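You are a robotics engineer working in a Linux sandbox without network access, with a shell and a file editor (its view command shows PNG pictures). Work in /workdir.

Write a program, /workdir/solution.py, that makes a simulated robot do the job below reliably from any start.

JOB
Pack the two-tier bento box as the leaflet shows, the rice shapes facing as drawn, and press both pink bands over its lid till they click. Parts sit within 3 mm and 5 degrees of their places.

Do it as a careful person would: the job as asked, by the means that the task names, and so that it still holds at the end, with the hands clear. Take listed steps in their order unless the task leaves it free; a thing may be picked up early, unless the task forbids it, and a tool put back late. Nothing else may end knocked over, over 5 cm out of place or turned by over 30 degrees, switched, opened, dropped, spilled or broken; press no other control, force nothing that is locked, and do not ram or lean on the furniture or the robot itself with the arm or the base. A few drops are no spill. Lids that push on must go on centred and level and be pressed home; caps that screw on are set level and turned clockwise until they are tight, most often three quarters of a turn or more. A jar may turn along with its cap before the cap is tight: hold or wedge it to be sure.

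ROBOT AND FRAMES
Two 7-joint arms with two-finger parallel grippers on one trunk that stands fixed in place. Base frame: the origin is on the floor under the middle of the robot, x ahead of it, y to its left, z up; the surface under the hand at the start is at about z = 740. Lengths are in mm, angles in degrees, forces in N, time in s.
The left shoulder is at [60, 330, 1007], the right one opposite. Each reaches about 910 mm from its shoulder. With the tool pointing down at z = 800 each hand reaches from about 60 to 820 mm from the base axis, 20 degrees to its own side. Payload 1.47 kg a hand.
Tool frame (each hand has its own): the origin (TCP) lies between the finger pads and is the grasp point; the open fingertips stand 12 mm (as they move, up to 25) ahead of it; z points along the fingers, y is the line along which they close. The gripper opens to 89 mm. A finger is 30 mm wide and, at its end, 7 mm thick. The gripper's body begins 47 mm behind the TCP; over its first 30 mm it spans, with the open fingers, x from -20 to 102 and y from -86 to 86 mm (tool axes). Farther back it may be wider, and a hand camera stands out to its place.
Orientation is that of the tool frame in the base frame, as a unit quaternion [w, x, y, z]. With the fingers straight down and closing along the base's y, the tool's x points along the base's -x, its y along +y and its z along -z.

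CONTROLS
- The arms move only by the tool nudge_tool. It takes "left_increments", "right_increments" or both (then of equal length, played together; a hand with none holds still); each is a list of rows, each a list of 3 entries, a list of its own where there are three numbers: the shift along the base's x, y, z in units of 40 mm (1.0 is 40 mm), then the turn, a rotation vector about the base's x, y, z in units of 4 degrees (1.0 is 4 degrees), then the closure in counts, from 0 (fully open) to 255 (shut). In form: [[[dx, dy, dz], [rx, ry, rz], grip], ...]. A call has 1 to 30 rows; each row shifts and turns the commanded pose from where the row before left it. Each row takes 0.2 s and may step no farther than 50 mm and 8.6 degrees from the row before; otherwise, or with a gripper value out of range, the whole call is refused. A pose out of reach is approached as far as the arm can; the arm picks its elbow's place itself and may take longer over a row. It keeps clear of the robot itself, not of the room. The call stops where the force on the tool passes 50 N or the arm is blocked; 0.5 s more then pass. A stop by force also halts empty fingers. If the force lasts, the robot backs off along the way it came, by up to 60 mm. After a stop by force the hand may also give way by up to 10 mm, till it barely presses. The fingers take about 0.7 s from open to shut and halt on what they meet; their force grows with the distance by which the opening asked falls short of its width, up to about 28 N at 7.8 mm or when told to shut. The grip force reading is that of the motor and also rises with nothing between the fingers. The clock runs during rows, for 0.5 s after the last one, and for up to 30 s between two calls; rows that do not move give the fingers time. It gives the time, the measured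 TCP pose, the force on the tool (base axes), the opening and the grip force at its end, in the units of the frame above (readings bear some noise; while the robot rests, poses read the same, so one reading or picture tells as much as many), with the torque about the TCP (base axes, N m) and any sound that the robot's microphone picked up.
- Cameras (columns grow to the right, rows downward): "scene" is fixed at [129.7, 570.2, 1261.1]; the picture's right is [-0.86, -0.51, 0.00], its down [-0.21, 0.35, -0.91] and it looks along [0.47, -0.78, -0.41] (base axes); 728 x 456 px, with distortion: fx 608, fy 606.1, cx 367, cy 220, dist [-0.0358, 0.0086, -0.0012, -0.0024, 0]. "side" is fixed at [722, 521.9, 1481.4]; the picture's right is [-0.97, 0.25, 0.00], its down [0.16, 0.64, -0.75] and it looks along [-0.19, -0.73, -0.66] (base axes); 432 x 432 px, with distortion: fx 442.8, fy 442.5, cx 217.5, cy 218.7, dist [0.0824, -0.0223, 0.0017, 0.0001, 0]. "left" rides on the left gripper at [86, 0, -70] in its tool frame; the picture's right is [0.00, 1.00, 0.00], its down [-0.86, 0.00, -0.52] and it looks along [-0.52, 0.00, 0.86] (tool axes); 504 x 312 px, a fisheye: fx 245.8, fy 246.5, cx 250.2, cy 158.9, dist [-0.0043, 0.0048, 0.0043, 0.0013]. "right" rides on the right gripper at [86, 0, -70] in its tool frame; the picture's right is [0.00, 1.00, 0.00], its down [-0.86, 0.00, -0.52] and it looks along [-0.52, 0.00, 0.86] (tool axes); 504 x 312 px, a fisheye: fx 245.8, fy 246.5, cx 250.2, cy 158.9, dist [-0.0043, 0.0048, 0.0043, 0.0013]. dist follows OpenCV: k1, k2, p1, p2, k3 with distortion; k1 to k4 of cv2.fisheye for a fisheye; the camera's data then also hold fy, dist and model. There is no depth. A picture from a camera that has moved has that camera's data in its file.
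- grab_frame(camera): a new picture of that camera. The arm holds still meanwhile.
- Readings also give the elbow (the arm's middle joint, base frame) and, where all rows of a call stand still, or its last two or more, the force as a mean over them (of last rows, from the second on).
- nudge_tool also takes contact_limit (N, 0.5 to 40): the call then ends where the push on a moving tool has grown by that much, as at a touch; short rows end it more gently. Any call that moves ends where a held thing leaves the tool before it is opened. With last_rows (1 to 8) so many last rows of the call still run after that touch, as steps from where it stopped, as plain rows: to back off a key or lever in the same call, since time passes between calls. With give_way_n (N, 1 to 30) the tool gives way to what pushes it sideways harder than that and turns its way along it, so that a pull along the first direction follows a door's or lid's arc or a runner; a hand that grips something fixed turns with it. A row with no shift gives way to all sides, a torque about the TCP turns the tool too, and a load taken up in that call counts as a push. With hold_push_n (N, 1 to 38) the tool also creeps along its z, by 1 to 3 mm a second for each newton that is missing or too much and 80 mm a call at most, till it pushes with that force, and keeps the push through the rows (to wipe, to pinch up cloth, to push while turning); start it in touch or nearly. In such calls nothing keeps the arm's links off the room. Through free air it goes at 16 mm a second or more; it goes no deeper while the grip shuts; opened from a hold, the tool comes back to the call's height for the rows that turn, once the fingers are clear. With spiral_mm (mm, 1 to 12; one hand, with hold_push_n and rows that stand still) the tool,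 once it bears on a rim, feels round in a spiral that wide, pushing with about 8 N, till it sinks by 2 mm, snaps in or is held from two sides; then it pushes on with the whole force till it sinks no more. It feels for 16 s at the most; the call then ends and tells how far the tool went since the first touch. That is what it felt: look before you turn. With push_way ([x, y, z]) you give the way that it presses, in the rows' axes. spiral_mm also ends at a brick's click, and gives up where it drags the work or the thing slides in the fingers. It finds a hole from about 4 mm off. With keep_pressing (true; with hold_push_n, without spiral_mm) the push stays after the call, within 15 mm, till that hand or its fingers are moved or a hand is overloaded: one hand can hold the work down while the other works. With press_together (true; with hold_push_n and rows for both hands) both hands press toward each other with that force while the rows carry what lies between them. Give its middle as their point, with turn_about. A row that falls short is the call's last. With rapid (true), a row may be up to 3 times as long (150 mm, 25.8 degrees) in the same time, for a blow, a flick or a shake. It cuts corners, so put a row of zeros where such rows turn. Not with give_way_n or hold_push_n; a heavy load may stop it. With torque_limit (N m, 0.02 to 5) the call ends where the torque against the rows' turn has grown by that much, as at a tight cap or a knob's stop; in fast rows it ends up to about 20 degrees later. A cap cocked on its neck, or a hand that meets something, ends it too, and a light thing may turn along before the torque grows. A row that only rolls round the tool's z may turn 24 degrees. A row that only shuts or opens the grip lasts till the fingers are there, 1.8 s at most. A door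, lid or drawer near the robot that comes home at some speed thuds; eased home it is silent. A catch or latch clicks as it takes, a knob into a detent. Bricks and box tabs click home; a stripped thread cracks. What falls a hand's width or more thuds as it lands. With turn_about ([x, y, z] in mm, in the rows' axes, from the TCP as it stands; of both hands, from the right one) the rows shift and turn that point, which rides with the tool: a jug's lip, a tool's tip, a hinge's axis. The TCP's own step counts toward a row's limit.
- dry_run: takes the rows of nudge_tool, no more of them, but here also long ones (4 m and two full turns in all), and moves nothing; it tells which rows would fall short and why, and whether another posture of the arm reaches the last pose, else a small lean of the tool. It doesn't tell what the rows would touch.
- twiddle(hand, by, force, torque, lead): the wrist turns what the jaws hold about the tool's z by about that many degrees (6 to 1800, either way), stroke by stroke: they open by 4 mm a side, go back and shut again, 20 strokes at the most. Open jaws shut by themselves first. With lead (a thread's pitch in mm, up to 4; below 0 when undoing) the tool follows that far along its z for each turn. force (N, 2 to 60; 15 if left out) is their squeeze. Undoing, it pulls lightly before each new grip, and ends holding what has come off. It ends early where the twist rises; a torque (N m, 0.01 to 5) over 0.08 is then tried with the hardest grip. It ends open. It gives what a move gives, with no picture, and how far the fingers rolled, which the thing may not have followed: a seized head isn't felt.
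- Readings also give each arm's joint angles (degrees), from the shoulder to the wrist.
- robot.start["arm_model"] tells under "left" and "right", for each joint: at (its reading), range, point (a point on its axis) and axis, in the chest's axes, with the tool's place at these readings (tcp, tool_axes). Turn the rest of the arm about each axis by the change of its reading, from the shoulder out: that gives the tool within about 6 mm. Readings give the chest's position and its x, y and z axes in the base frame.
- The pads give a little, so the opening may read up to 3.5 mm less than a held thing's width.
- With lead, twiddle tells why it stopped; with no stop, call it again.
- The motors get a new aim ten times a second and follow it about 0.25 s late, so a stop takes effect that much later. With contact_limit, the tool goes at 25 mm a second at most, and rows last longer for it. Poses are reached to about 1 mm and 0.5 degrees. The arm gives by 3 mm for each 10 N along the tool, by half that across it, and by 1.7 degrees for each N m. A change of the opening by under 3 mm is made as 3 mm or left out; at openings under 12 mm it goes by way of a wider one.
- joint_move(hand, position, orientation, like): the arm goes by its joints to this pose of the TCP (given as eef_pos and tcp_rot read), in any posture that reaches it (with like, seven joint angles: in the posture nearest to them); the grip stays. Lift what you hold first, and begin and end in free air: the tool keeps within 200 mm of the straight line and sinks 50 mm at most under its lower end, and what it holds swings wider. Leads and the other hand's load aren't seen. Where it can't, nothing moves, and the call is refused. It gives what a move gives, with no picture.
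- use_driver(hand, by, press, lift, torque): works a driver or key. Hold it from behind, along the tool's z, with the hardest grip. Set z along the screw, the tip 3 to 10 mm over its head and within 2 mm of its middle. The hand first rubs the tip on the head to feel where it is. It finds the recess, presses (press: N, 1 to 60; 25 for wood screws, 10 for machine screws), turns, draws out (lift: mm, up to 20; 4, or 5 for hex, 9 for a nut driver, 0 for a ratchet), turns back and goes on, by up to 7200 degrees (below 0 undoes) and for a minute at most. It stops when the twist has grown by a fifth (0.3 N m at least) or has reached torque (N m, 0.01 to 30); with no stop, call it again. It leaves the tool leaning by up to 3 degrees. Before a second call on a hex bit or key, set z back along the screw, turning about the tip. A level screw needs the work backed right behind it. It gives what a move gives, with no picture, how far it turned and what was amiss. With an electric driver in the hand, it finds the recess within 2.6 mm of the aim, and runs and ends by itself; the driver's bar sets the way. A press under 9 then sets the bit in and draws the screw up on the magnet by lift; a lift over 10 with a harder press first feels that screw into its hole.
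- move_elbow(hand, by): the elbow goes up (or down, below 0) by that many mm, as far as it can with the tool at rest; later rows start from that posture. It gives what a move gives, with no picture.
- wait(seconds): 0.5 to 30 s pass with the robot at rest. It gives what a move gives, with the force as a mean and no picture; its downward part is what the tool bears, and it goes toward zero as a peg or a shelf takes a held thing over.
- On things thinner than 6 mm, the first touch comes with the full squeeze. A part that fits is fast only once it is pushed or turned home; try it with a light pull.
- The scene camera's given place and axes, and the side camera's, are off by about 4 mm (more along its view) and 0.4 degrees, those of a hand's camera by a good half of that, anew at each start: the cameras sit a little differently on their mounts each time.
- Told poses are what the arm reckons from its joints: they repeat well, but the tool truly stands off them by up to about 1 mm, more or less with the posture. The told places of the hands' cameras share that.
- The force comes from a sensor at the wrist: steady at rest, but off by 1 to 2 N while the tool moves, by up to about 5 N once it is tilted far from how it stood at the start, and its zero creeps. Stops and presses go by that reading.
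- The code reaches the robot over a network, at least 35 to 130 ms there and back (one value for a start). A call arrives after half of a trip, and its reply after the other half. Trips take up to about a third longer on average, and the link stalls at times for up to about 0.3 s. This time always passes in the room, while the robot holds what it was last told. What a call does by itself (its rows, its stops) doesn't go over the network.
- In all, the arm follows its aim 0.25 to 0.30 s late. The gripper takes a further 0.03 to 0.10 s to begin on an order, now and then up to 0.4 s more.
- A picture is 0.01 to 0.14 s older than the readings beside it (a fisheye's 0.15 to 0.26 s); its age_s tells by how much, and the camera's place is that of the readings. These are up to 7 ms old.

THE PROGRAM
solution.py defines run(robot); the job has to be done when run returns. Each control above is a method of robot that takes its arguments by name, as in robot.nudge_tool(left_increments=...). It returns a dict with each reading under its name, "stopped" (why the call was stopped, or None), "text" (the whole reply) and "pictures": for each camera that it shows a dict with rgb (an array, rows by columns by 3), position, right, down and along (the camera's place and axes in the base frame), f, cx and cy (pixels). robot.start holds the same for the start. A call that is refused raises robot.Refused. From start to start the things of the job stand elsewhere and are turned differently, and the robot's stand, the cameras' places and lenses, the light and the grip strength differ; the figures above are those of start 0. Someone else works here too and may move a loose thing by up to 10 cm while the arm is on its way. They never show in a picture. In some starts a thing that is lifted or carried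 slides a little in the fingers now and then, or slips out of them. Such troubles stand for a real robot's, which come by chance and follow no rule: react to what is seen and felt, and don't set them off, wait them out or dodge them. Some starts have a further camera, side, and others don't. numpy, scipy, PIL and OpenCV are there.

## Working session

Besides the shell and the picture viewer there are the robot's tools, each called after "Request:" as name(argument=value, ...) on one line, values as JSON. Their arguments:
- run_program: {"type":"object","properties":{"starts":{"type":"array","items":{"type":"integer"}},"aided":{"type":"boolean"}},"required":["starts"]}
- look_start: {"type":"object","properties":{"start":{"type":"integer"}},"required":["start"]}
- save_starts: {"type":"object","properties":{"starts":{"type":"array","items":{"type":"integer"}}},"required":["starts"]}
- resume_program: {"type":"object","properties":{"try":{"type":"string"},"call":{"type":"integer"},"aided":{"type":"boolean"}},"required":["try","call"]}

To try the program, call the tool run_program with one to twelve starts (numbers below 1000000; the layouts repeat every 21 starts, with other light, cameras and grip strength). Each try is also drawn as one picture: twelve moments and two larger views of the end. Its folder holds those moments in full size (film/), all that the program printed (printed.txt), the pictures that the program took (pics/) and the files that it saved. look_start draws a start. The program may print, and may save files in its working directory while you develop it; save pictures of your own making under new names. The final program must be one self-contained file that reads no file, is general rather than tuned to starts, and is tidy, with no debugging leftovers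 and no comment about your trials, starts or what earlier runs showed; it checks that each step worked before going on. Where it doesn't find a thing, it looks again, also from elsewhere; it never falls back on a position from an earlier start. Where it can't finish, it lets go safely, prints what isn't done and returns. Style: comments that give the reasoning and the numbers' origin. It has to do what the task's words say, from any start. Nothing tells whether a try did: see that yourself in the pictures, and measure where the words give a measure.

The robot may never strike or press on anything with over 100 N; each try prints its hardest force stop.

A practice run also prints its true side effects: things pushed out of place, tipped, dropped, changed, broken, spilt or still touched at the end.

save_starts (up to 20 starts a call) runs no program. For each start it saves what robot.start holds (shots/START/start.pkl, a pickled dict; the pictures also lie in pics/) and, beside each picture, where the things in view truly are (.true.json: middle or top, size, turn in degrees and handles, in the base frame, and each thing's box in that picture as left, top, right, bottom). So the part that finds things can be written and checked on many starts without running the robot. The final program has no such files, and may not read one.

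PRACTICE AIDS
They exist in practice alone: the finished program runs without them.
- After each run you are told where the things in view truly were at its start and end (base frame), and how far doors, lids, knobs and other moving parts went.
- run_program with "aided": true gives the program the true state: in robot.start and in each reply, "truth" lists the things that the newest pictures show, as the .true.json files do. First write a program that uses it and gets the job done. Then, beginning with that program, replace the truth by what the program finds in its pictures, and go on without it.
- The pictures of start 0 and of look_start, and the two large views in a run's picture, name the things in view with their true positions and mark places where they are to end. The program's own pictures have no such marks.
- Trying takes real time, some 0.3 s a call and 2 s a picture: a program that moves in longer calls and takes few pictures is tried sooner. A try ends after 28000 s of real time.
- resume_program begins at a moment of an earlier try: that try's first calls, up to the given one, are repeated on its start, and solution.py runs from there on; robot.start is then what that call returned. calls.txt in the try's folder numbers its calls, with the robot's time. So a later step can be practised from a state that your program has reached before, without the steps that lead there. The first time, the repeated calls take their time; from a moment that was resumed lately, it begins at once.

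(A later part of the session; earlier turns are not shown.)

```bash
cd /workdir && ls && wc -l src/*.py && cat build.sh && cat ed.py && cat src/a_base.py src/e_arm.py
```

```text
a1.py
balls.pkl
bento.py
build.sh
cal.py
cam.py
cb.py
cols.pkl
det.py
diag.py
dims.py
dr.py
ds.py
dv.py
e1.py
e10.py
e11.py
e12.py
e13.py
e14.py
e15.py
e16.py
e17.py
e18.py
e2.py
e3.py
e4.py
e5.py
e6.py
e7.py
e8.py
e9.py
ed.py
f.sh
fcal.pkl
fcal.py
fcal2.py
leaf.py
lf1.py
lf2.py
lg.sh
lv.sh
mk.sh
mm.py
mont.py
off.py
p1.py
p10.py
p11.py
p12.py
p13.py
p14.py
p15.py
p16.py
p17.py
p18.py
p19.py
p2.py
p3.py
p4.py
p5.py
p6.py
p7.py
p8.py
p9.py
pics
rdiag.py
rim.py
rim2.py
runs
rv.py
shots
sim.py
sl.py
sm.py
solution.py
solution_keep.py
src
src_031
src_036
src_037
src_039
st.py
start0
t.py
t1.py
t10.py
t11.py
t12.py
t13.py
t14.py
t15.py
t16.py
t17.py
t18.py
t19.py
t2.py
t20.py
t21.py
t22.py
t3.py
t4.py
t5.py
t6.py
t7.py
t8.py
t9.py
tr.py
v
worlds.pkl
x1.py
xlib.py
    93 src/a_base.py
   176 src/b_shapes.py
   372 src/c_camera.py
   328 src/d_world.py
   374 src/e_arm.py
   213 src/f_grasps.py
   584 src/g_job.py
   127 src/z_dev.py
  2267 total
cat src/[a-y]_*.py > bento.py; cat bento.py src/z_dev.py > solution.py
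def sub(f,a,b,n=1):
    f='src/'+{'a':'a_base','b':'b_shapes','c':'c_camera','d':'d_world','e':'e_arm','f':'f_grasps','g':'g_job','z':'z_dev'}[f]+'.py'
    s=open(f).read(); assert a in s,(f,a); open(f,'w').write(s.replace(a,b,n))
"""Packs the two-tier bento box as its leaflet shows.

The hand cameras survey the table and every part is fitted to its outline in the pictures. The
box is carried to a clear place that both arms reach. Each part is then fetched with a grasp that
is planned round its neighbours, set down on the way where it has to be gripped otherwise, put in
its place, measured there and corrected if need be. Lengths are in mm, angles in degrees, forces
in N; a pose is a 4 x 4 matrix in the base frame unless its name says otherwise.
"""
import itertools
from collections import namedtuple
from contextlib import contextmanager
from functools import lru_cache

import cv2
import numpy as np
from scipy import ndimage
from scipy.optimize import least_squares
from scipy.sparse.csgraph import dijkstra
from scipy.spatial import ConvexHull, cKDTree
from scipy.spatial.transform import Rotation

TABLE = 740.0
UP = np.array([0.0, 0.0, 1.0])


class Setback(Exception):
    """A step did not work out; the job looks again and has another go."""


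# ---------------------------------------------------------------------------------------- poses

def shift(x=0.0, y=0.0, z=0.0):
    pose = np.eye(4)
    pose[:3, 3] = x, y, z
    return pose


def turn(x=0.0, y=0.0, z=0.0):
    """The pose of a rotation vector."""
    pose = np.eye(4)
    pose[:3, :3] = cv2.Rodrigues(np.radians([x, y, z], dtype=float))[0]
    return pose


def inverse(pose):
    return np.linalg.inv(pose)


def carry(pose, points):
    return points @ pose[:3, :3].T + pose[:3, 3]


def unit(vectors):
    return vectors / np.maximum(np.linalg.norm(vectors, axis=-1, keepdims=True), 1e-9)


def rotation_between(a, b):
    """The rotation vector, in base axes, that turns pose a into pose b."""
    return Rotation.from_matrix(b[:3, :3] @ a[:3, :3].T).as_rotvec(degrees=True)


def angle_between(a, b):
    return np.degrees(np.arccos(np.clip(unit(a) @ unit(b), -1, 1)))


def distance(a, b):
    return np.linalg.norm(a[:3, 3] - b[:3, 3])


def yaw_of(pose):
    return np.degrees(np.arctan2(pose[1, 0] - pose[0, 1], pose[0, 0] + pose[1, 1]))


def tilt_of(pose):
    return angle_between(pose[:3, 2], UP)


def wrap(angle, period=360):
    return (angle + period / 2) % period - period / 2


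def about(point, rotation):
    """The motion that turns about a point."""
    return shift(*point) @ rotation @ shift(*-np.asarray(point))


def ramp(value, zero, one):
    return np.clip((value - zero) / (one - zero), 0, 1)


# Fingers straight down, closing along y.
DOWN = turn(y=180)



# ----------------------------------------------------------------------------------------- arms
# Links and joint ranges as robot.start['arm_model'] gives them. The left arm counts every other
# joint the other way round. The ranges keep 10 degrees in hand for corrections. The shoulder is
# not turned backward, toward the trunk, and the wrist is not bent backward, since joint_move will
# not take a load through the straight wrist.

SHOULDER = {'left': np.array([60., 330, 1007]), 'right': np.array([60., -330, 1007])}
SENSE = {'left': np.array([-1., 1, -1, 1, -1, 1, -1]), 'right': np.ones(7)}
UPPER_ARM, FOREARM, WRIST = np.array([52.5, 0, 293]), np.array([-77.5, 0, 342.5]), np.array([-76, 0, 246.8])
LOWEST = np.array([-100, -106, -165, 7, -165, 3, -165])
HIGHEST = np.array([100, 108, 165, 171, 165, 168, 165])
HALF_TURN = np.diag([-1., -1, 1])
# Balls of these radii cover the forearm and, with these centres in the tool frame, the hand.
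# Toward the wrist the forearm bulges outward, since it holds the wrist from that side.
RADII = np.array([80, 80, 80, 72, 68, 68, 70, 85, 70])
BULGES = (0, 0, 8, 16, 24, 24)
HAND_BALLS = np.array([(0, 0, -170), (30, 0, -90), (0, 0, -30)])
# A resting hand is out of the other's way and clear of everything.
REST = {'left': shift(320, 380, 1000) @ turn(z=270) @ DOWN, 'right': shift(320, -300, 1000) @ turn(z=270) @ DOWN}


def round_z(angles):
    c, s, o = np.cos(angles), np.sin(angles), np.zeros_like(angles)
    return np.stack([c, -s, o, s, c, o, o, o, o + 1], -1).reshape(-1, 3, 3)


def round_y(angles):
    c, s, o = np.cos(angles), np.sin(angles), np.zeros_like(angles)
    return np.stack([c, o, s, o, o + 1, o, -s, o, c], -1).reshape(-1, 3, 3)


def forward(side, joints):
    """For rows of joint angles: the tool's poses, and the centres of balls that cover the arm."""
    q = np.radians(np.atleast_2d(joints) * SENSE[side]).T
    upper = round_z(q[0]) @ round_y(q[1]) @ round_z(q[2])
    fore = upper @ round_y(q[3])
    flange = fore @ round_z(q[4]) @ round_y(q[5])
    outward = -SENSE[side][0] * flange[:, :, 1]
    elbow = SHOULDER[side] + upper @ UPPER_ARM
    wrist = elbow + fore @ FOREARM
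    tools = np.tile(np.eye(4), (len(wrist), 1, 1))
    tools[:, :3, :3], tools[:, :3, 3] = flange @ round_z(q[6]) @ HALF_TURN, wrist + flange @ WRIST
    balls = [elbow + (wrist - elbow) * k / 5 + bulge * outward for k, bulge in enumerate(BULGES)]
    return tools, np.stack(balls + [tools[:, :3] @ (*centre, 1) for centre in HAND_BALLS], 1)


def postures(side, tool):
    """Joint angles that reach a pose, and how awkward each set is. With the last joint chosen,
    the wrist's place is known and the other six follow in closed form."""
    q7 = np.radians(np.tile(np.arange(-165, 165.1, 1.5), 2))
    flange = tool[:3, :3] @ HALF_TURN @ round_z(-q7)
    reach = tool[:3, 3] - flange @ WRIST - SHOULDER[side]
    a, b = np.linalg.norm(UPPER_ARM), np.linalg.norm(FOREARM)
    bend = ((reach ** 2).sum(1) - a * a - b * b) / (2 * a * b)
    q4 = np.arctan2(*UPPER_ARM[::2]) - np.arctan2(*FOREARM[::2]) + np.arccos(np.clip(bend, -1, 1))
    in_fore, in_flange = round_y(-q4) @ UPPER_ARM + FOREARM, np.einsum('nji,nj->ni', flange, reach)
    pitch = in_fore[:, 2] / np.hypot(in_flange[:, 0], in_flange[:, 2])
    q6 = np.arctan2(-in_flange[:, 0], in_flange[:, 2])
    q6 += np.repeat([1, -1], len(q7) // 2) * np.arccos(np.clip(pitch, -1, 1))
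    rolled = flange @ round_y(-q6)
    across = np.einsum('nji,nj->ni', rolled, reach) * np.sign(in_fore[:, :1])
    q5 = np.arctan2(-across[:, 1], across[:, 0])
    upper = rolled @ round_z(-q5) @ round_y(-q4)
    ahead = np.where((upper[:, :2, 2] * reach[:, :2]).sum(1) >= 0, 1, -1)
    q1, q3 = np.arctan2(*(ahead * upper[:, 1::-1, 2].T)), np.arctan2(ahead * upper[:, 2, 1], -ahead * upper[:, 2, 0])
    joints = np.degrees([q1, ahead * np.arccos(np.clip(upper[:, 2, 2], -1, 1)), q3, q4, q5, q6, q7]).T
    joints[:, 5] = wrap(joints[:, 5] - 45) + 45
    spare = np.minimum(joints - LOWEST, HIGHEST - joints).min(1)
    # Left to itself the arm carries its elbow high over the line from shoulder to wrist. A
    # nearly straight arm is soft and slow to follow.
    elbow = upper @ UPPER_ARM
    level = unit(np.cross(reach, UP))
    aside, over = np.abs((elbow * level).sum(1)), (elbow * unit(np.cross(level, reach))).sum(1)
    awkward = (aside + .5 * (298 - elbow[:, 2]) + 4 * np.maximum(20 - spare, 0) + 1500 * np.maximum(bend - .8, 0))
    good = (np.abs(bend) < .97) & (np.abs(pitch) < 1.0005) & (spare >= 0) & (over > .6 * aside)
    return joints[good] * SENSE[side], awkward[good] / 100


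# Counts of the gripper and the openings that they give.
COUNTS = ((252, 0), (230, 7.9), (200, 18.7), (170, 30), (150, 36.7), (130, 43.9), (100, 54), (50, 72), (0, 88.8))
OPEN = 88.8
# Free travel keeps this far from everything.
MARGIN = 14.0


class Hand:
    def __init__(self, side, robot, world):
        self.side, self.robot, self.world = side, robot, world
        self.other = None
        self.read(robot.start)
        # The pose and the grip that the arm was last told.
        self.aim, self.grip = self.tool, 0
        self.mount, self.white = MOUNT, np.ones(3)
        # The thing in the jaws, its pose in the tool frame, and the opening at which it was gripped.
        self.load = self.held = self.gripped = None
        # Whether it is held from within, and whether a catch was heard since it was gripped.
        self.spreads = self.clicked = False
        self.lens = robot.start['pictures'][side]
        # Postures to which joint_move found no way.
        self.refused = np.zeros((0, 7))
        self.settle()

    def read(self, reply):
        w, *xyz = reply[f'{self.side}_tcp_rot']
        self.tool = shift(*reply[f'{self.side}_eef_pos'])
        self.tool[:3, :3] = Rotation.from_quat([*xyz, w]).as_matrix()
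        self.joints = np.array(reply[f'{self.side}_joint angles'], float)
        self.opening, self.squeeze = reply[f'{self.side}_grip_width'], reply[f'{self.side}_grasp_force']
        self.force = np.array(reply[f'{self.side}_wrist_force'], float)

    def call(self, control, **arguments):
        try:
            reply = getattr(self.robot, control)(**arguments)
        except self.robot.Refused as refusal:
            raise Setback(f'{control} was refused: {refusal}') from refusal
        self.read(reply)
        self.other.read(reply)
        self.clicked |= any(sound in str(reply.get('heard')) for sound in ('snap', 'click'))
        if self.load:
            self.load.pose = self.tool @ self.held
            if 'left the tool' in (reply['stopped'] or ''):
                self.load.traces.insert(0, self.load.pose)
        return reply

    def nudge(self, way=np.zeros(3), spin=np.zeros(3), rows=1, **options):
        row = [(way / 40).tolist(), (spin / 4).tolist(), self.grip]
        return self.call('nudge_tool', **{f'{self.side}_increments': [row] * rows}, **options)

    def open(self, width):
        counts, widths = zip(*COUNTS)
        grip = round(np.interp(width, widths, counts)) if width else 255
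        if grip != self.grip:
            self.grip = grip
            self.nudge()

    def move(self, goal, step=25.0, **options):
        """Goes straight to a pose in rows of so many mm. Returns why it stopped short, if it did.
        Rows add up on the pose last told, so that is what they are reckoned from."""
        start, way, spin = self.aim, (goal - self.aim)[:3, 3], rotation_between(self.aim, goal)
        rows = int(max(np.linalg.norm(way) / step, np.linalg.norm(spin) / 5)) + 1
        self.aim = goal
        for done in range(0, rows, 30):
            stopped = self.nudge(way / rows, spin / rows, min(30, rows - done), **options)['stopped']
            if stopped:
                part = (self.tool - start)[:3, 3] @ way / max(way @ way, 1e-9)
                self.aim = about(start[:3, 3], turn(*spin * np.clip(part, 0, 1))) @ start
                self.aim = shift(*way * part) @ self.aim if 'commanded pose' in stopped else self.tool
                return stopped
        return None

    def go(self, goal, step=25.0, **options):
        """A straight move that has to arrive."""
        stopped = self.move(goal, step, **options)
        if stopped or distance(self.tool, goal) > 6:
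            raise Setback(f'the {self.side} hand did not get there ({stopped})')

    def frame(self):
        """A picture is up to 0.26 s older than its readings, so the arm rests first."""
        self.call('wait', seconds=.5)
        frame = self.robot.grab_frame(camera=self.side)['pictures'][self.side]
        return dict(frame, tool=self.tool, opening=self.opening)

    def look(self):
        return Picture(self.frame(), self.mount, self.white)

    def shut(self, width):
        """The gripper may begin half a second late."""
        self.open(width)
        self.call('wait', seconds=.5)

    def grasp(self, thing, jaws, held):
        self.shut(jaws.grip)
        # Spreading fingers feel nothing.
        spreads = self.spreads = jaws.grip > jaws.width
        for tighter in (.7, 1.4):
            if spreads or self.squeeze > 1.2:
                break
            # The gripper makes no change of under 3 mm. A ball that is held above its middle
            # would pop out of a tighter grip, so it is taken a little lower instead.
            self.open(jaws.grip + 4)
            if thing.kind in BALLS:
                self.go(backed_off(self.aim, -1))
            self.shut(jaws.grip - tighter * (thing.kind not in BALLS))
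        if abs(self.opening - jaws.width) > min(4.5, jaws.width / 2) or (self.squeeze < .3 and not spreads):
            self.open(jaws.wide)
            raise Setback(f'the jaws missed the {thing.kind}')
        # The pads centre the thing and turn it square to them; along them it stays where it stood.
        x, _, z = carry(inverse(self.tool), thing.middle) - carry(held, thing.shape.middle)
        self.load, self.held, thing.traces = thing, shift(x, 0, z) @ held, [thing.pose]
        self.gripped, self.clicked = self.opening, False

    def lost_load(self):
        """Without a hard part the jaws shut. Without food they close a little and stop squeezing.
        Spreading fingers tell nothing, so there the robot's own notice has to do."""
        if self.spreads:
            return len(self.load.traces) > 1
        closed_by = self.gripped - self.opening
        return closed_by > min(6, self.gripped / 2) or closed_by > .4 and self.squeeze < .5

    def release(self, width):
        """The gripper may leave out a change of under 3 mm, and would then keep its hold."""
        self.load = None
        self.shut(width)
        if abs(self.opening - self.gripped) < 1.2:
            self.shut(self.opening + 3.3)

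    def press(self):
        """Presses down by about 3 N more with each step until something clicks, eases off again
        and returns whether it did. Under load the arm sags outward by a third of the way that it
        is told down, so each step makes up for that and steers back over the spot."""
        start, spot, self.clicked = self.aim, self.tool[:2, 3], False
        inward = unit(SHOULDER[self.side][:2] - spot)
        for _ in range(20):
            way = np.r_[.8 * inward + .6 * (spot - self.tool[:2, 3]) + .1 * self.force[:2], -2.5]
            self.aim = shift(*way) @ self.aim
            self.nudge(way)
            # Catches take up to about 35 N.
            if self.clicked or self.force[2] > 41:
                break
        self.move(start, 5)
        return self.clicked

    def settle(self):
        """Notes where the arm stands, for the other one to keep clear of."""
        self.idle = forward(self.side, self.joints)[1][0]

    def park(self):
        if distance(self.tool, REST[self.side]) > 5:
            self.travel(REST[self.side])
            self.settle()

    def arm_gap(self, balls):
        """For each row of balls, how far the forearm stays from the room, and all from the other arm."""
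        apart = np.linalg.norm(balls[:, :, None] - self.other.idle, axis=-1) - RADII - RADII[:, None] - 10
        return np.minimum((self.world.room_gap(balls) - RADII)[:, :6].min(1), apart.min((1, 2)))

    def gap(self, tool, opening=None, ignore=None, limit=MARGIN):
        """How far the hand, with what it holds, stays from everything at a pose."""
        boxes = hand_boxes(round(self.opening if opening is None else opening, 1))
        gap = self.world.gap(tool, boxes, (ignore, self.load), limit)
        if self.load and ignore is not self.load:
            gap = min(gap, self.world.gap(tool @ self.held, self.load.shape.bounds, (self.load,), limit))
        return gap

    def shunned(self, joints):
        return (np.abs(joints[:, None] - self.refused).max(2) < 10).any(1)

    def posture(self, tool, like=None):
        """The best joint angles for a pose and their cost, or None. If angles to be like are
        given, that counts for more than ease."""
        joints, cost = postures(self.side, tool)
        if len(joints):
            change = np.abs(joints - (self.joints if like is None else like)).max(1)
            cost = cost + change / (300 if like is None else 15)
            gaps = self.arm_gap(forward(self.side, joints)[1])
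            cost = np.where((gaps > 5) & ~self.shunned(joints), cost + np.maximum(30 - gaps, 0) / 15, np.inf)
            if cost.min() < np.inf:
                return joints[cost.argmin()], cost.min()
        return None

    def is_near(self, tool):
        """Whether the arm gets to a pose in much the posture that it has, with room to spare."""
        joints, _ = postures(self.side, tool)
        alike = joints[np.abs(joints - self.joints).max(1) < 25]
        now = self.arm_gap(forward(self.side, self.joints)[1])[0]
        return len(alike) > 0 and np.median(self.arm_gap(forward(self.side, alike)[1])) > min(now - 3, 5)

    def waypoints(self, start, end):
        """Cuts a move of the joints into pieces so short that the arm can take no other way. With
        a load, joint_move refuses a piece that tips it by more than about 60 degrees."""
        ups = forward(self.side, np.linspace(start, end, 9))[0][:, 2, :3]
        tipping = sum(map(angle_between, ups, ups[1:])) if self.load else 0
        pieces = int(max(*np.abs(end - start) / (45, 45, 45, 45, 60, 60, 150), tipping / 35)) + 1
        return np.linspace(start, end, pieces + 1)[1:]

    def way_is_clear(self, start, end, margin, slack):
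        """Checks a straight way between two postures. slack: (place, gap) pairs of the journey's
        ends, which may lie closer to things than the margin."""
        if self.shunned(self.waypoints(start, end)).any():
            return False
        rough = forward(self.side, np.linspace(start, end, 9))[0]
        swept = np.abs(np.diff(rough[:, :3] @ (110, 80, 0, 1), axis=0)).sum() + np.abs(end - start).max()
        tools, balls = forward(self.side, np.linspace(start, end, int(swept / 16) + 3))
        # An arm that starts too near to something may leave, but not come nearer.
        gaps = self.arm_gap(balls)
        if gaps.min() < min(gaps[0] - 3, 0):
            return False
        for tool in tools:
            need = min([margin] + [gap - 1.5 + .15 * np.linalg.norm(tool[:2, 3] - place) for place, gap in slack])
            if self.gap(tool) < need - .01:
                return False
        return True

    def detours(self, start, end):
        """Postures to both sides of the straight way between two, at their height and a little over it."""
        between = np.linspace(start, end, 4)
        tools, found = forward(self.side, between)[0], []
        line = np.linspace(tools[0, :3, 3], tools[-1, :3, 3], 4)
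        line[:, 2], across = line[:, 2].max(), unit(np.cross(line[-1] - line[0], UP))
        ways = (0, 20), (0, 70), (-100, 5), (100, 5), (-190, 15), (190, 15)
        for i, (aside, up) in itertools.product(range(4), ways):
            via = shift(*line[i] + aside * across + up * UP - tools[i, :3, 3]) @ tools[i]
            found.append(self.gap(via) >= MARGIN and self.posture(via, between[i]))
        return [posture[0] for posture in found if posture]

    def route(self, goal, like=None, margin=MARGIN):
        """Postures that lead to a pose, or None. joint_move heeds no obstacle, so each leg is checked
        here; legs are only checked once they are part of the shortest way that is left."""
        last = self.posture(goal, like)
        if last is None:
            return None
        nodes = [self.joints, last[0]]
        for tool, joints in ((self.tool, self.joints), (goal, last[0])):
            # Ways out: up, back, from under the sill, and to the open air where the wrist can turn over.
            level, aloft = turn(z=yaw_of(tool @ DOWN)) @ DOWN, np.array([450, SHOULDER[self.side][1] * .4, 1020])
            ways = ((0, 0, 60), -90 * tool[:3, 2], (-30, 30, 150), (0, 70, 5), (0, 150, 20), (0, 90, 70),
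                    aloft - tool[:3, 3])
            vias = [shift(*way) @ tool for way in ways]
            vias += [shift(*tool[:2, 3] * .85, 1000) @ level, shift(*aloft) @ level]
            nodes += [found[0] for found in (self.posture(via, joints) for via in vias) if found]
        if self.load:
            nodes += self.detours(*nodes[:2])
        nodes = np.array(nodes)
        slack = [(tool[:2, 3], self.gap(tool)) for tool in (self.tool, goal)]
        cost = (np.abs(nodes[:, None] - nodes) * (1, 1, 1, 1, .6, .6, .4)).max(2) + 15
        if self.load:
            # What falls from high up turns over or rolls far, so a load goes round things rather than over.
            heights = forward(self.side, nodes)[0][:, 2, 3]
            cost += 3 * np.maximum(heights - heights[:2].max() - 15, 0)
        clear = set()
        while True:
            before = dijkstra(cost, indices=0, return_predecessors=True)[1]
            if before[1] < 0:
                return None
            path = [1]
            while path[0]:
                path.insert(0, before[path[0]])
            for leg in zip(path, path[1:]):
                if leg not in clear and not self.way_is_clear(*nodes[list(leg)], margin, slack):
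                    cost[leg] = np.inf
                    break
                clear.add(leg)
            else:
                return list(nodes[path])

    def travel(self, goal, then=None):
        """Goes to a pose by the joints, and by another way if joint_move refuses one. It arrives
        in a posture that also suits the pose to which it will then move straight."""
        found = None if then is None else self.posture(then)
        like = found and found[0]
        for _ in range(4):
            path = self.route(goal, like) or self.route(goal, like, MARGIN / 3)
            if not path:
                break
            if all(self.swing(joints, goal if np.array_equal(joints, path[-1]) else forward(self.side, joints)[0][0])
                   for leg in zip(path, path[1:]) for joints in self.waypoints(*leg)):
                return
        raise Setback(f'the {self.side} arm has no free way')

    def swing(self, joints, tool):
        """Returns whether joint_move took the order."""
        x, y, z, w = Rotation.from_matrix(tool[:3, :3]).as_quat().tolist()
        try:
            stopped = self.call('joint_move', hand=self.side, position=tool[:3, 3].tolist(),
                                orientation=[w, x, y, z], like=joints.tolist())['stopped']
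        except Setback:
            self.refused = np.vstack([self.refused, joints])
            return False
        self.aim = self.tool if stopped else tool
        if stopped:
            raise Setback(f'the {self.side} arm stopped on its way ({stopped})')
        return True
```

```bash
cd /workdir && cat src/f_grasps.py
```

```text
# --------------------------------------------------------------------------------------- grasps

# Openings: on the way in, where the pads touch, as asked for to hold, and to let go. Hard parts
# get the full grip. Food gives by 1 to 2 N a millimetre and dents from 7 N on, so it is squeezed
# by 2 to 3 mm.
Jaws = namedtuple('Jaws', 'wide width grip loose')
# pose: the tool in the thing's frame. packs: whether the thing can be put in its place with it.
Grasp = namedtuple('Grasp', 'pose jaws cost packs')
# The hand stands this far off before it takes a thing and after it has let go.
HOVER = 55.0
# The fingers point down by at least this much: leaning by over 63 degrees, the wrist is among the parts.
STEEPEST = -.45


def grasps(tip, ways, jaws, leans, packs=True, eases=((0, 0),), cost=0.0):
    """Grasps with the fingertips at a point of the thing. Way 0 closes along its y. The hand may
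    lean about the closing line, a lean over 0 raising the camera. An ease moves the tips aside
    and up."""
    return [Grasp(shift(*tip) @ turn(z=way) @ shift(z=up) @ turn(y=lean) @ DOWN @ shift(aside, 0, -tip_ahead(jaws.width)),
                  jaws, cost + (lean / 30) ** 2 + abs(aside) / 7 + up / 4, packs)
            for way in ways for lean in leans for aside, up in eases]


def fetching(tip, ways, jaws, ups=(0, 4, 8), cost=0.0):
    """Grasps for getting a thing out of a tight or far place, onto the open table."""
    return grasps(tip, ways, jaws, (0, -15, 15, -24, 24, -33, 33, -45, 45, 57), False,
                  list(itertools.product((0, -6, 6), ups)), cost)


def laid(side, lying):
    """Grasps that were given for a thing on its side, in the thing's own frame."""
    return [grasp._replace(pose=inverse(side) @ grasp.pose, packs=False) for grasp in lying]


def round_grasps(kind, level, jaws, ups):
    """Fetching grasps for a round part: as it stands, with the tips at a level, and as it lies,
    with the tips 6 mm under its axis."""
    side, = SHAPES[kind].sides
    lying = fetching(carry(side, (level + 4) * UP) - 6 * UP, (90, 270), jaws, (0, 2), cost=1)
    return fetching(level * UP, (0,), jaws, ups) + laid(side, lying)


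def rice_grasps(kind):
    """A rice shape is packed with the pads at its front and back. Its sides are nowhere so
    slanted that the pads would slip, so it can be fetched any way round."""
    shape, result = SHAPES[kind], []
    for way in range(0, shape.repeat, 15):
        points = carry(turn(z=-way), shape.corners)
        low, high = points[:, 1].min(), points[:, 1].max()
        # Along the pads, the contacts are where the two outermost parts face each other.
        ends = [points[np.abs(points[:, 1] - end) < .3, 0].mean() for end in (low, high)]
        tip = carry(turn(z=way), np.array([np.mean(ends), (low + high) / 2, 10]))
        jaws = Jaws(*high - low + np.array([13, 0, -2.2, 6.4]))
        result += fetching(tip, (way,), jaws, cost=abs(ends[0] - ends[1]) / 15)
        if way == 0:
            result += grasps(tip, (0, 180), jaws, (0, -15, 15))
    return result


def upturned(kind, standing):
    """A part's fetching grasps, for when it is upside down."""
    return laid(SHAPES[kind].upside_down, [grasp for grasp in standing if not grasp.packs])


def wall_grasps(rim):
    """The box or the tier is pinched by the middle of a wall, 15 mm deep."""
    jaws, leans = Jaws(22, 4, 0, 14), (0, -15, 15, -25, 25)
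    return (grasps((0, 46, rim - 15), (0, 180), jaws, leans)
            + grasps((85, 0, rim - 15), (90, 270), jaws, leans, cost=.5))


def flat_grasps(level, way, jaws, leans):
    """Grasps of a divider that lies flat, with the fingers' lower corners so far from its foot."""
    corners = [carry(turn(z=way) @ turn(y=lean), np.array([15.5, 0, 0])) for lean in leans]
    return [grasp for lean, corner in zip(leans, corners)
            for grasp in laid(FLAT, grasps((level, 0, -2) - corner, (way,), jaws, (lean,)))]


def ball_grasps(chord, width):
    """Only when a ball is held above its middle do the fingers fit into the tier."""
    return (grasps((0, 0, 16.5), (0,), Jaws(38, width - 2, chord, chord + 3.2), (0,))
            + fetching((0, 0, 8), (0,), Jaws(38, width, width - 2.5, 34), (0, 2)))


GRASPS = {
    'box': wall_grasps(45),
    'tier': wall_grasps(51),
    'lid': grasps((0, 0, 25), (90,), Jaws(66, 48, 0, 58), (0, -15, 15, -25, 25, -35, 35))
    + grasps((0, 0, 25), (0,), Jaws(32, 14, 0, 24), (0, -15, 15, -25, 25)),
    # The tips must not stand out under the band's 8 mm bar, or they would land on the lid. One
    # that lies is taken by a leg, so far from the bar that the leaning finger passes over it.
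    'band': grasps((0, 0, 95), (90,), Jaws(40, 22, 0, 28), (0,))
    + fetching((0, 0, 90), (90,), Jaws(40, 22, 0, 32), (0,))
    + [grasp for y in (-51, 51)
       for grasp in laid(FLAT, grasps((56, y, 3), (0, 180), Jaws(24, 4, 0, 16), (0, 20, -33, 33, 42)))],
    # A divider that lies flat is taken by its ends, with the fingers' corners down on the table,
    # and stood up by leaning the hand over. Taken by its long edges, it can only be laid elsewhere.
    'divider': grasps((0, 0, 22), (90,), Jaws(17, 4, 0, 12), (0, -15, 15, -25, 25, -45, 45), eases=((0, 0), (0, 3)))
    + flat_grasps(25, 0, Jaws(OPEN, 87, 0, OPEN), (52, 56))
    + flat_grasps(16.5, 90, Jaws(45, 33, 0, 42), (0, 20, 45)),
    'heart': rice_grasps('heart'),
    'triangle': rice_grasps('triangle'),
    # There is no room for fingers beside a cup in the tier, so it is packed from within: the
    # leaning fingers dip one corner in and spread.
    'cup': grasps((0, 0, 14), (0,), Jaws(14, 21.5, 24, 14), (36, 49), eases=((15, 0),), cost=-3)
    + round_grasps('cup', 11, Jaws(52, 39, 37.5, 47), (0, 3)),
    'roll': grasps((0, 0, 19.5), (0,), Jaws(47, 35.3, 33, 37.5), (0,))
    + round_grasps('roll', 11, Jaws(47, 35.3, 33, 42), (0, 4, 8)),
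    'pot': grasps((0, 0, 21), (0,), Jaws(42, 29.4, 27.5, 32), (0,))
    + round_grasps('pot', 16, Jaws(42, 29.4, 27.5, 36), (0, 4)),
    'fish cake': grasps((0, 0, 13), (0,), Jaws(46, 33.8, 31, 36), (0,))
    + round_grasps('fish cake', 8, Jaws(46, 33.8, 31, 41), (0, 3, 6)),
    'tomato': ball_grasps(21, 25.8),
    'meatball': ball_grasps(21.6, 26.4),
}
GRASPS.update({kind: GRASPS[kind] + upturned(kind, GRASPS[kind]) for kind in SLICES})
GRASPS['cup'] += upturned('cup', fetching(11.5 * UP, (90, 270), Jaws(52, 34.5, 32.5, 46), (0,)))
GRASPS['pot'] += upturned('pot', fetching(18 * UP, (90, 270), Jaws(42, 26, 22.5, 36), (0, 4)))

# What the leaflet shows, in its order. Places are in the holder's frame: x along it to the
# right, y to the back. The tier's compartments are too narrow for the fingers' outer bosses, so
# some food is let go from a small drop, or tilted with its inner edge down and the hand leaning
# away from the wall. A tilted part slides inward as it rights itself, so it is let go farther out.
Step = namedtuple('Step', 'kind holder place drop tilt outward', defaults=(1.0, 0, 0))
STEPS = [
    Step('divider', 'box', (-28.3, 0, 4), 0), Step('divider', 'box', (28.3, 0, 4), 0),
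    Step('heart', 'box', (-57, 0, 4)), Step('triangle', 'box', (0, 0, 4)), Step('heart', 'box', (57, 0, 4)),
    Step('tier', 'box', (0, 0, 39), 0),
    Step('divider', 'tier', (-28.3, 0, 10), 0), Step('divider', 'tier', (28.3, 0, 10), 0),
    Step('cup', 'tier', (-57, 21.5, 10), outward=.5), Step('cup', 'tier', (-57, -21.5, 10), outward=.5),
    Step('meatball', 'tier', (-56.7, 21.5, 11.5), 3.5), Step('tomato', 'tier', (-56.7, -21.5, 11.5), 3.5),
    Step('roll', 'tier', (0, 21.5, 10), 7.5), Step('roll', 'tier', (0, -21.5, 10), 7.5),
    Step('fish cake', 'tier', (57, -21, 10), 1, 20, 2), Step('pot', 'tier', (57, 21, 10), 3.5, 13, .8),
    Step('lid', 'tier', (0, 0, 45), 0),
    Step('band', 'lid', (-55.3, 0, -74), 0), Step('band', 'lid', (55.3, 0, -74), 0),
]
# Points on top of the hard parts at which the fingertips feel whether they are down.
FEEL = {'divider': [(0, -18, 33), (0, 18, 33)], 'tier': [(-72, -46, 51), (72, 46, 51)],
        'lid': [(-68, -32, 15), (68, 32, 15)], 'band': [(0, 0, 100)]}


def releases(step):
    """The poses, in the holder's frame, at which a step's part may be let go."""
    x, y, z = step.place
    shape = SHAPES[step.kind]
    inner_edge = (x, y - np.sign(y) * shape.radius, z)
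    pose = about(inner_edge, turn(x=np.sign(y) * step.tilt)) @ shift(x, y, z)
    pose = shift(0, np.sign(y) * step.outward, step.drop) @ pose
    return [pose @ turn(z=yaw) for yaw in range(0, 360, shape.repeat or (180 if step.tilt else 90))]


def backed_off(tool, by):
    """The tool drawn back as steeply as it can without its pads touching what is between them."""
    return shift(*by * unit(UP - tool[:3, 1] * tool[2, 1])) @ tool


def difficulty(hand, tool, opening, closed, thing, tight):
    """What speaks against a hand coming in to a pose and closing there. The boxes round the hand are a little
    generous, so a gap of just under nothing may do, but under the tight one it costs much."""
    if tool[2, 2] > STEEPEST:
        return np.inf
    gap = 8.0
    for by, width in (0, opening), (0, closed), (12, opening), (30, opening), (HOVER, opening):
        gap = min(gap, hand.gap(backed_off(tool, by), width, thing, gap))
        if gap < -.7:
            return np.inf
    hemmed = all(any(hand.gap(shift(*by * way) @ backed_off(tool, HOVER), opening, thing, 8) < 8 for by in (35, 70))
                 for way in (UP, -tool[:3, 2]))
    low = hand.posture(tool)
    high = low and hand.posture(backed_off(tool, HOVER), low[0])
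    cost = (8 - gap) / 4 + 3 * max(tight - gap, 0) + 3 * hemmed + tilt_of(tool @ DOWN) / 40
    return low[1] + cost if high else np.inf


class Carry:
    """How a hand takes a thing and where it lets it go. held: the thing in the tool's frame.
    choice: which of the goals it goes to. goal: the thing's pose on release, which may differ from
    that by a symmetry. If it is packed: the step, and release, the goal in the holder's frame."""

    def __init__(self, hand, thing, jaws, held=None, choice=None, goal=None):
        self.hand, self.thing, self.jaws, self.held, self.choice, self.goal = hand, thing, jaws, held, choice, goal
        self.step = self.release = None
        # Where the thing came from, and how often it was offered to its place.
        self.origin, self.offers = None, 0


def plan_carry(hands, thing, goals, packing):
    """The easiest Carry to one of the goals, or None. hands and goals come with a cost each. A
    grip like one that has failed before costs more. For what has fallen into a tight place,
    the jaws may come in with only 2.5 mm to spare on each side."""
    best, lowest = None, np.inf
    usable = [grasp for grasp in GRASPS[thing.kind] if grasp.packs == packing or not (packing or thing.kind in FOOD)]
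    usable += [grasp._replace(jaws=grasp.jaws._replace(wide=grasp.jaws.width + 5), cost=grasp.cost + 4)
               for grasp in usable if thing.fallen and grasp.jaws.wide > grasp.jaws.width]
    ups, extras = np.array([goal[2] for goal, _ in goals]), np.array([extra for _, extra in goals], float)
    for grasp, (hand, cost) in itertools.product(sorted(usable, key=lambda grasp: grasp.cost), hands):
        cost, choices = cost + grasp.cost, np.flatnonzero(ups @ grasp.pose[:, 2] < STEEPEST)
        if cost + extras[choices].min(initial=np.inf) + 1 >= lowest:
            continue
        helds = [inverse(symmetry @ grasp.pose) for symmetry in thing.shape.symmetries]
        takes = [difficulty(hand, thing.pose @ inverse(held), *grasp.jaws[:2], thing, 2)
                 + 2 * sum(tried.hand is hand and np.abs(tried.held - held)[:3, :3].max() < .3 for tried in thing.tried)
                 for held in helds]
        cost, held, widest = cost + min(takes), helds[np.argmin(takes)], max(grasp.jaws.grip, grasp.jaws.loose)
        for choice in choices:
            tool, total = goals[choice][0] @ grasp.pose, cost + extras[choice]
            if total + tilt_of(tool @ DOWN) / 40 < lowest:
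                total += difficulty(hand, tool, widest, grasp.jaws.width, thing, 0 if packing else 2)
                if total < lowest:
                    best, lowest = Carry(hand, thing, grasp.jaws, held, choice, tool @ held), total
    return best
```

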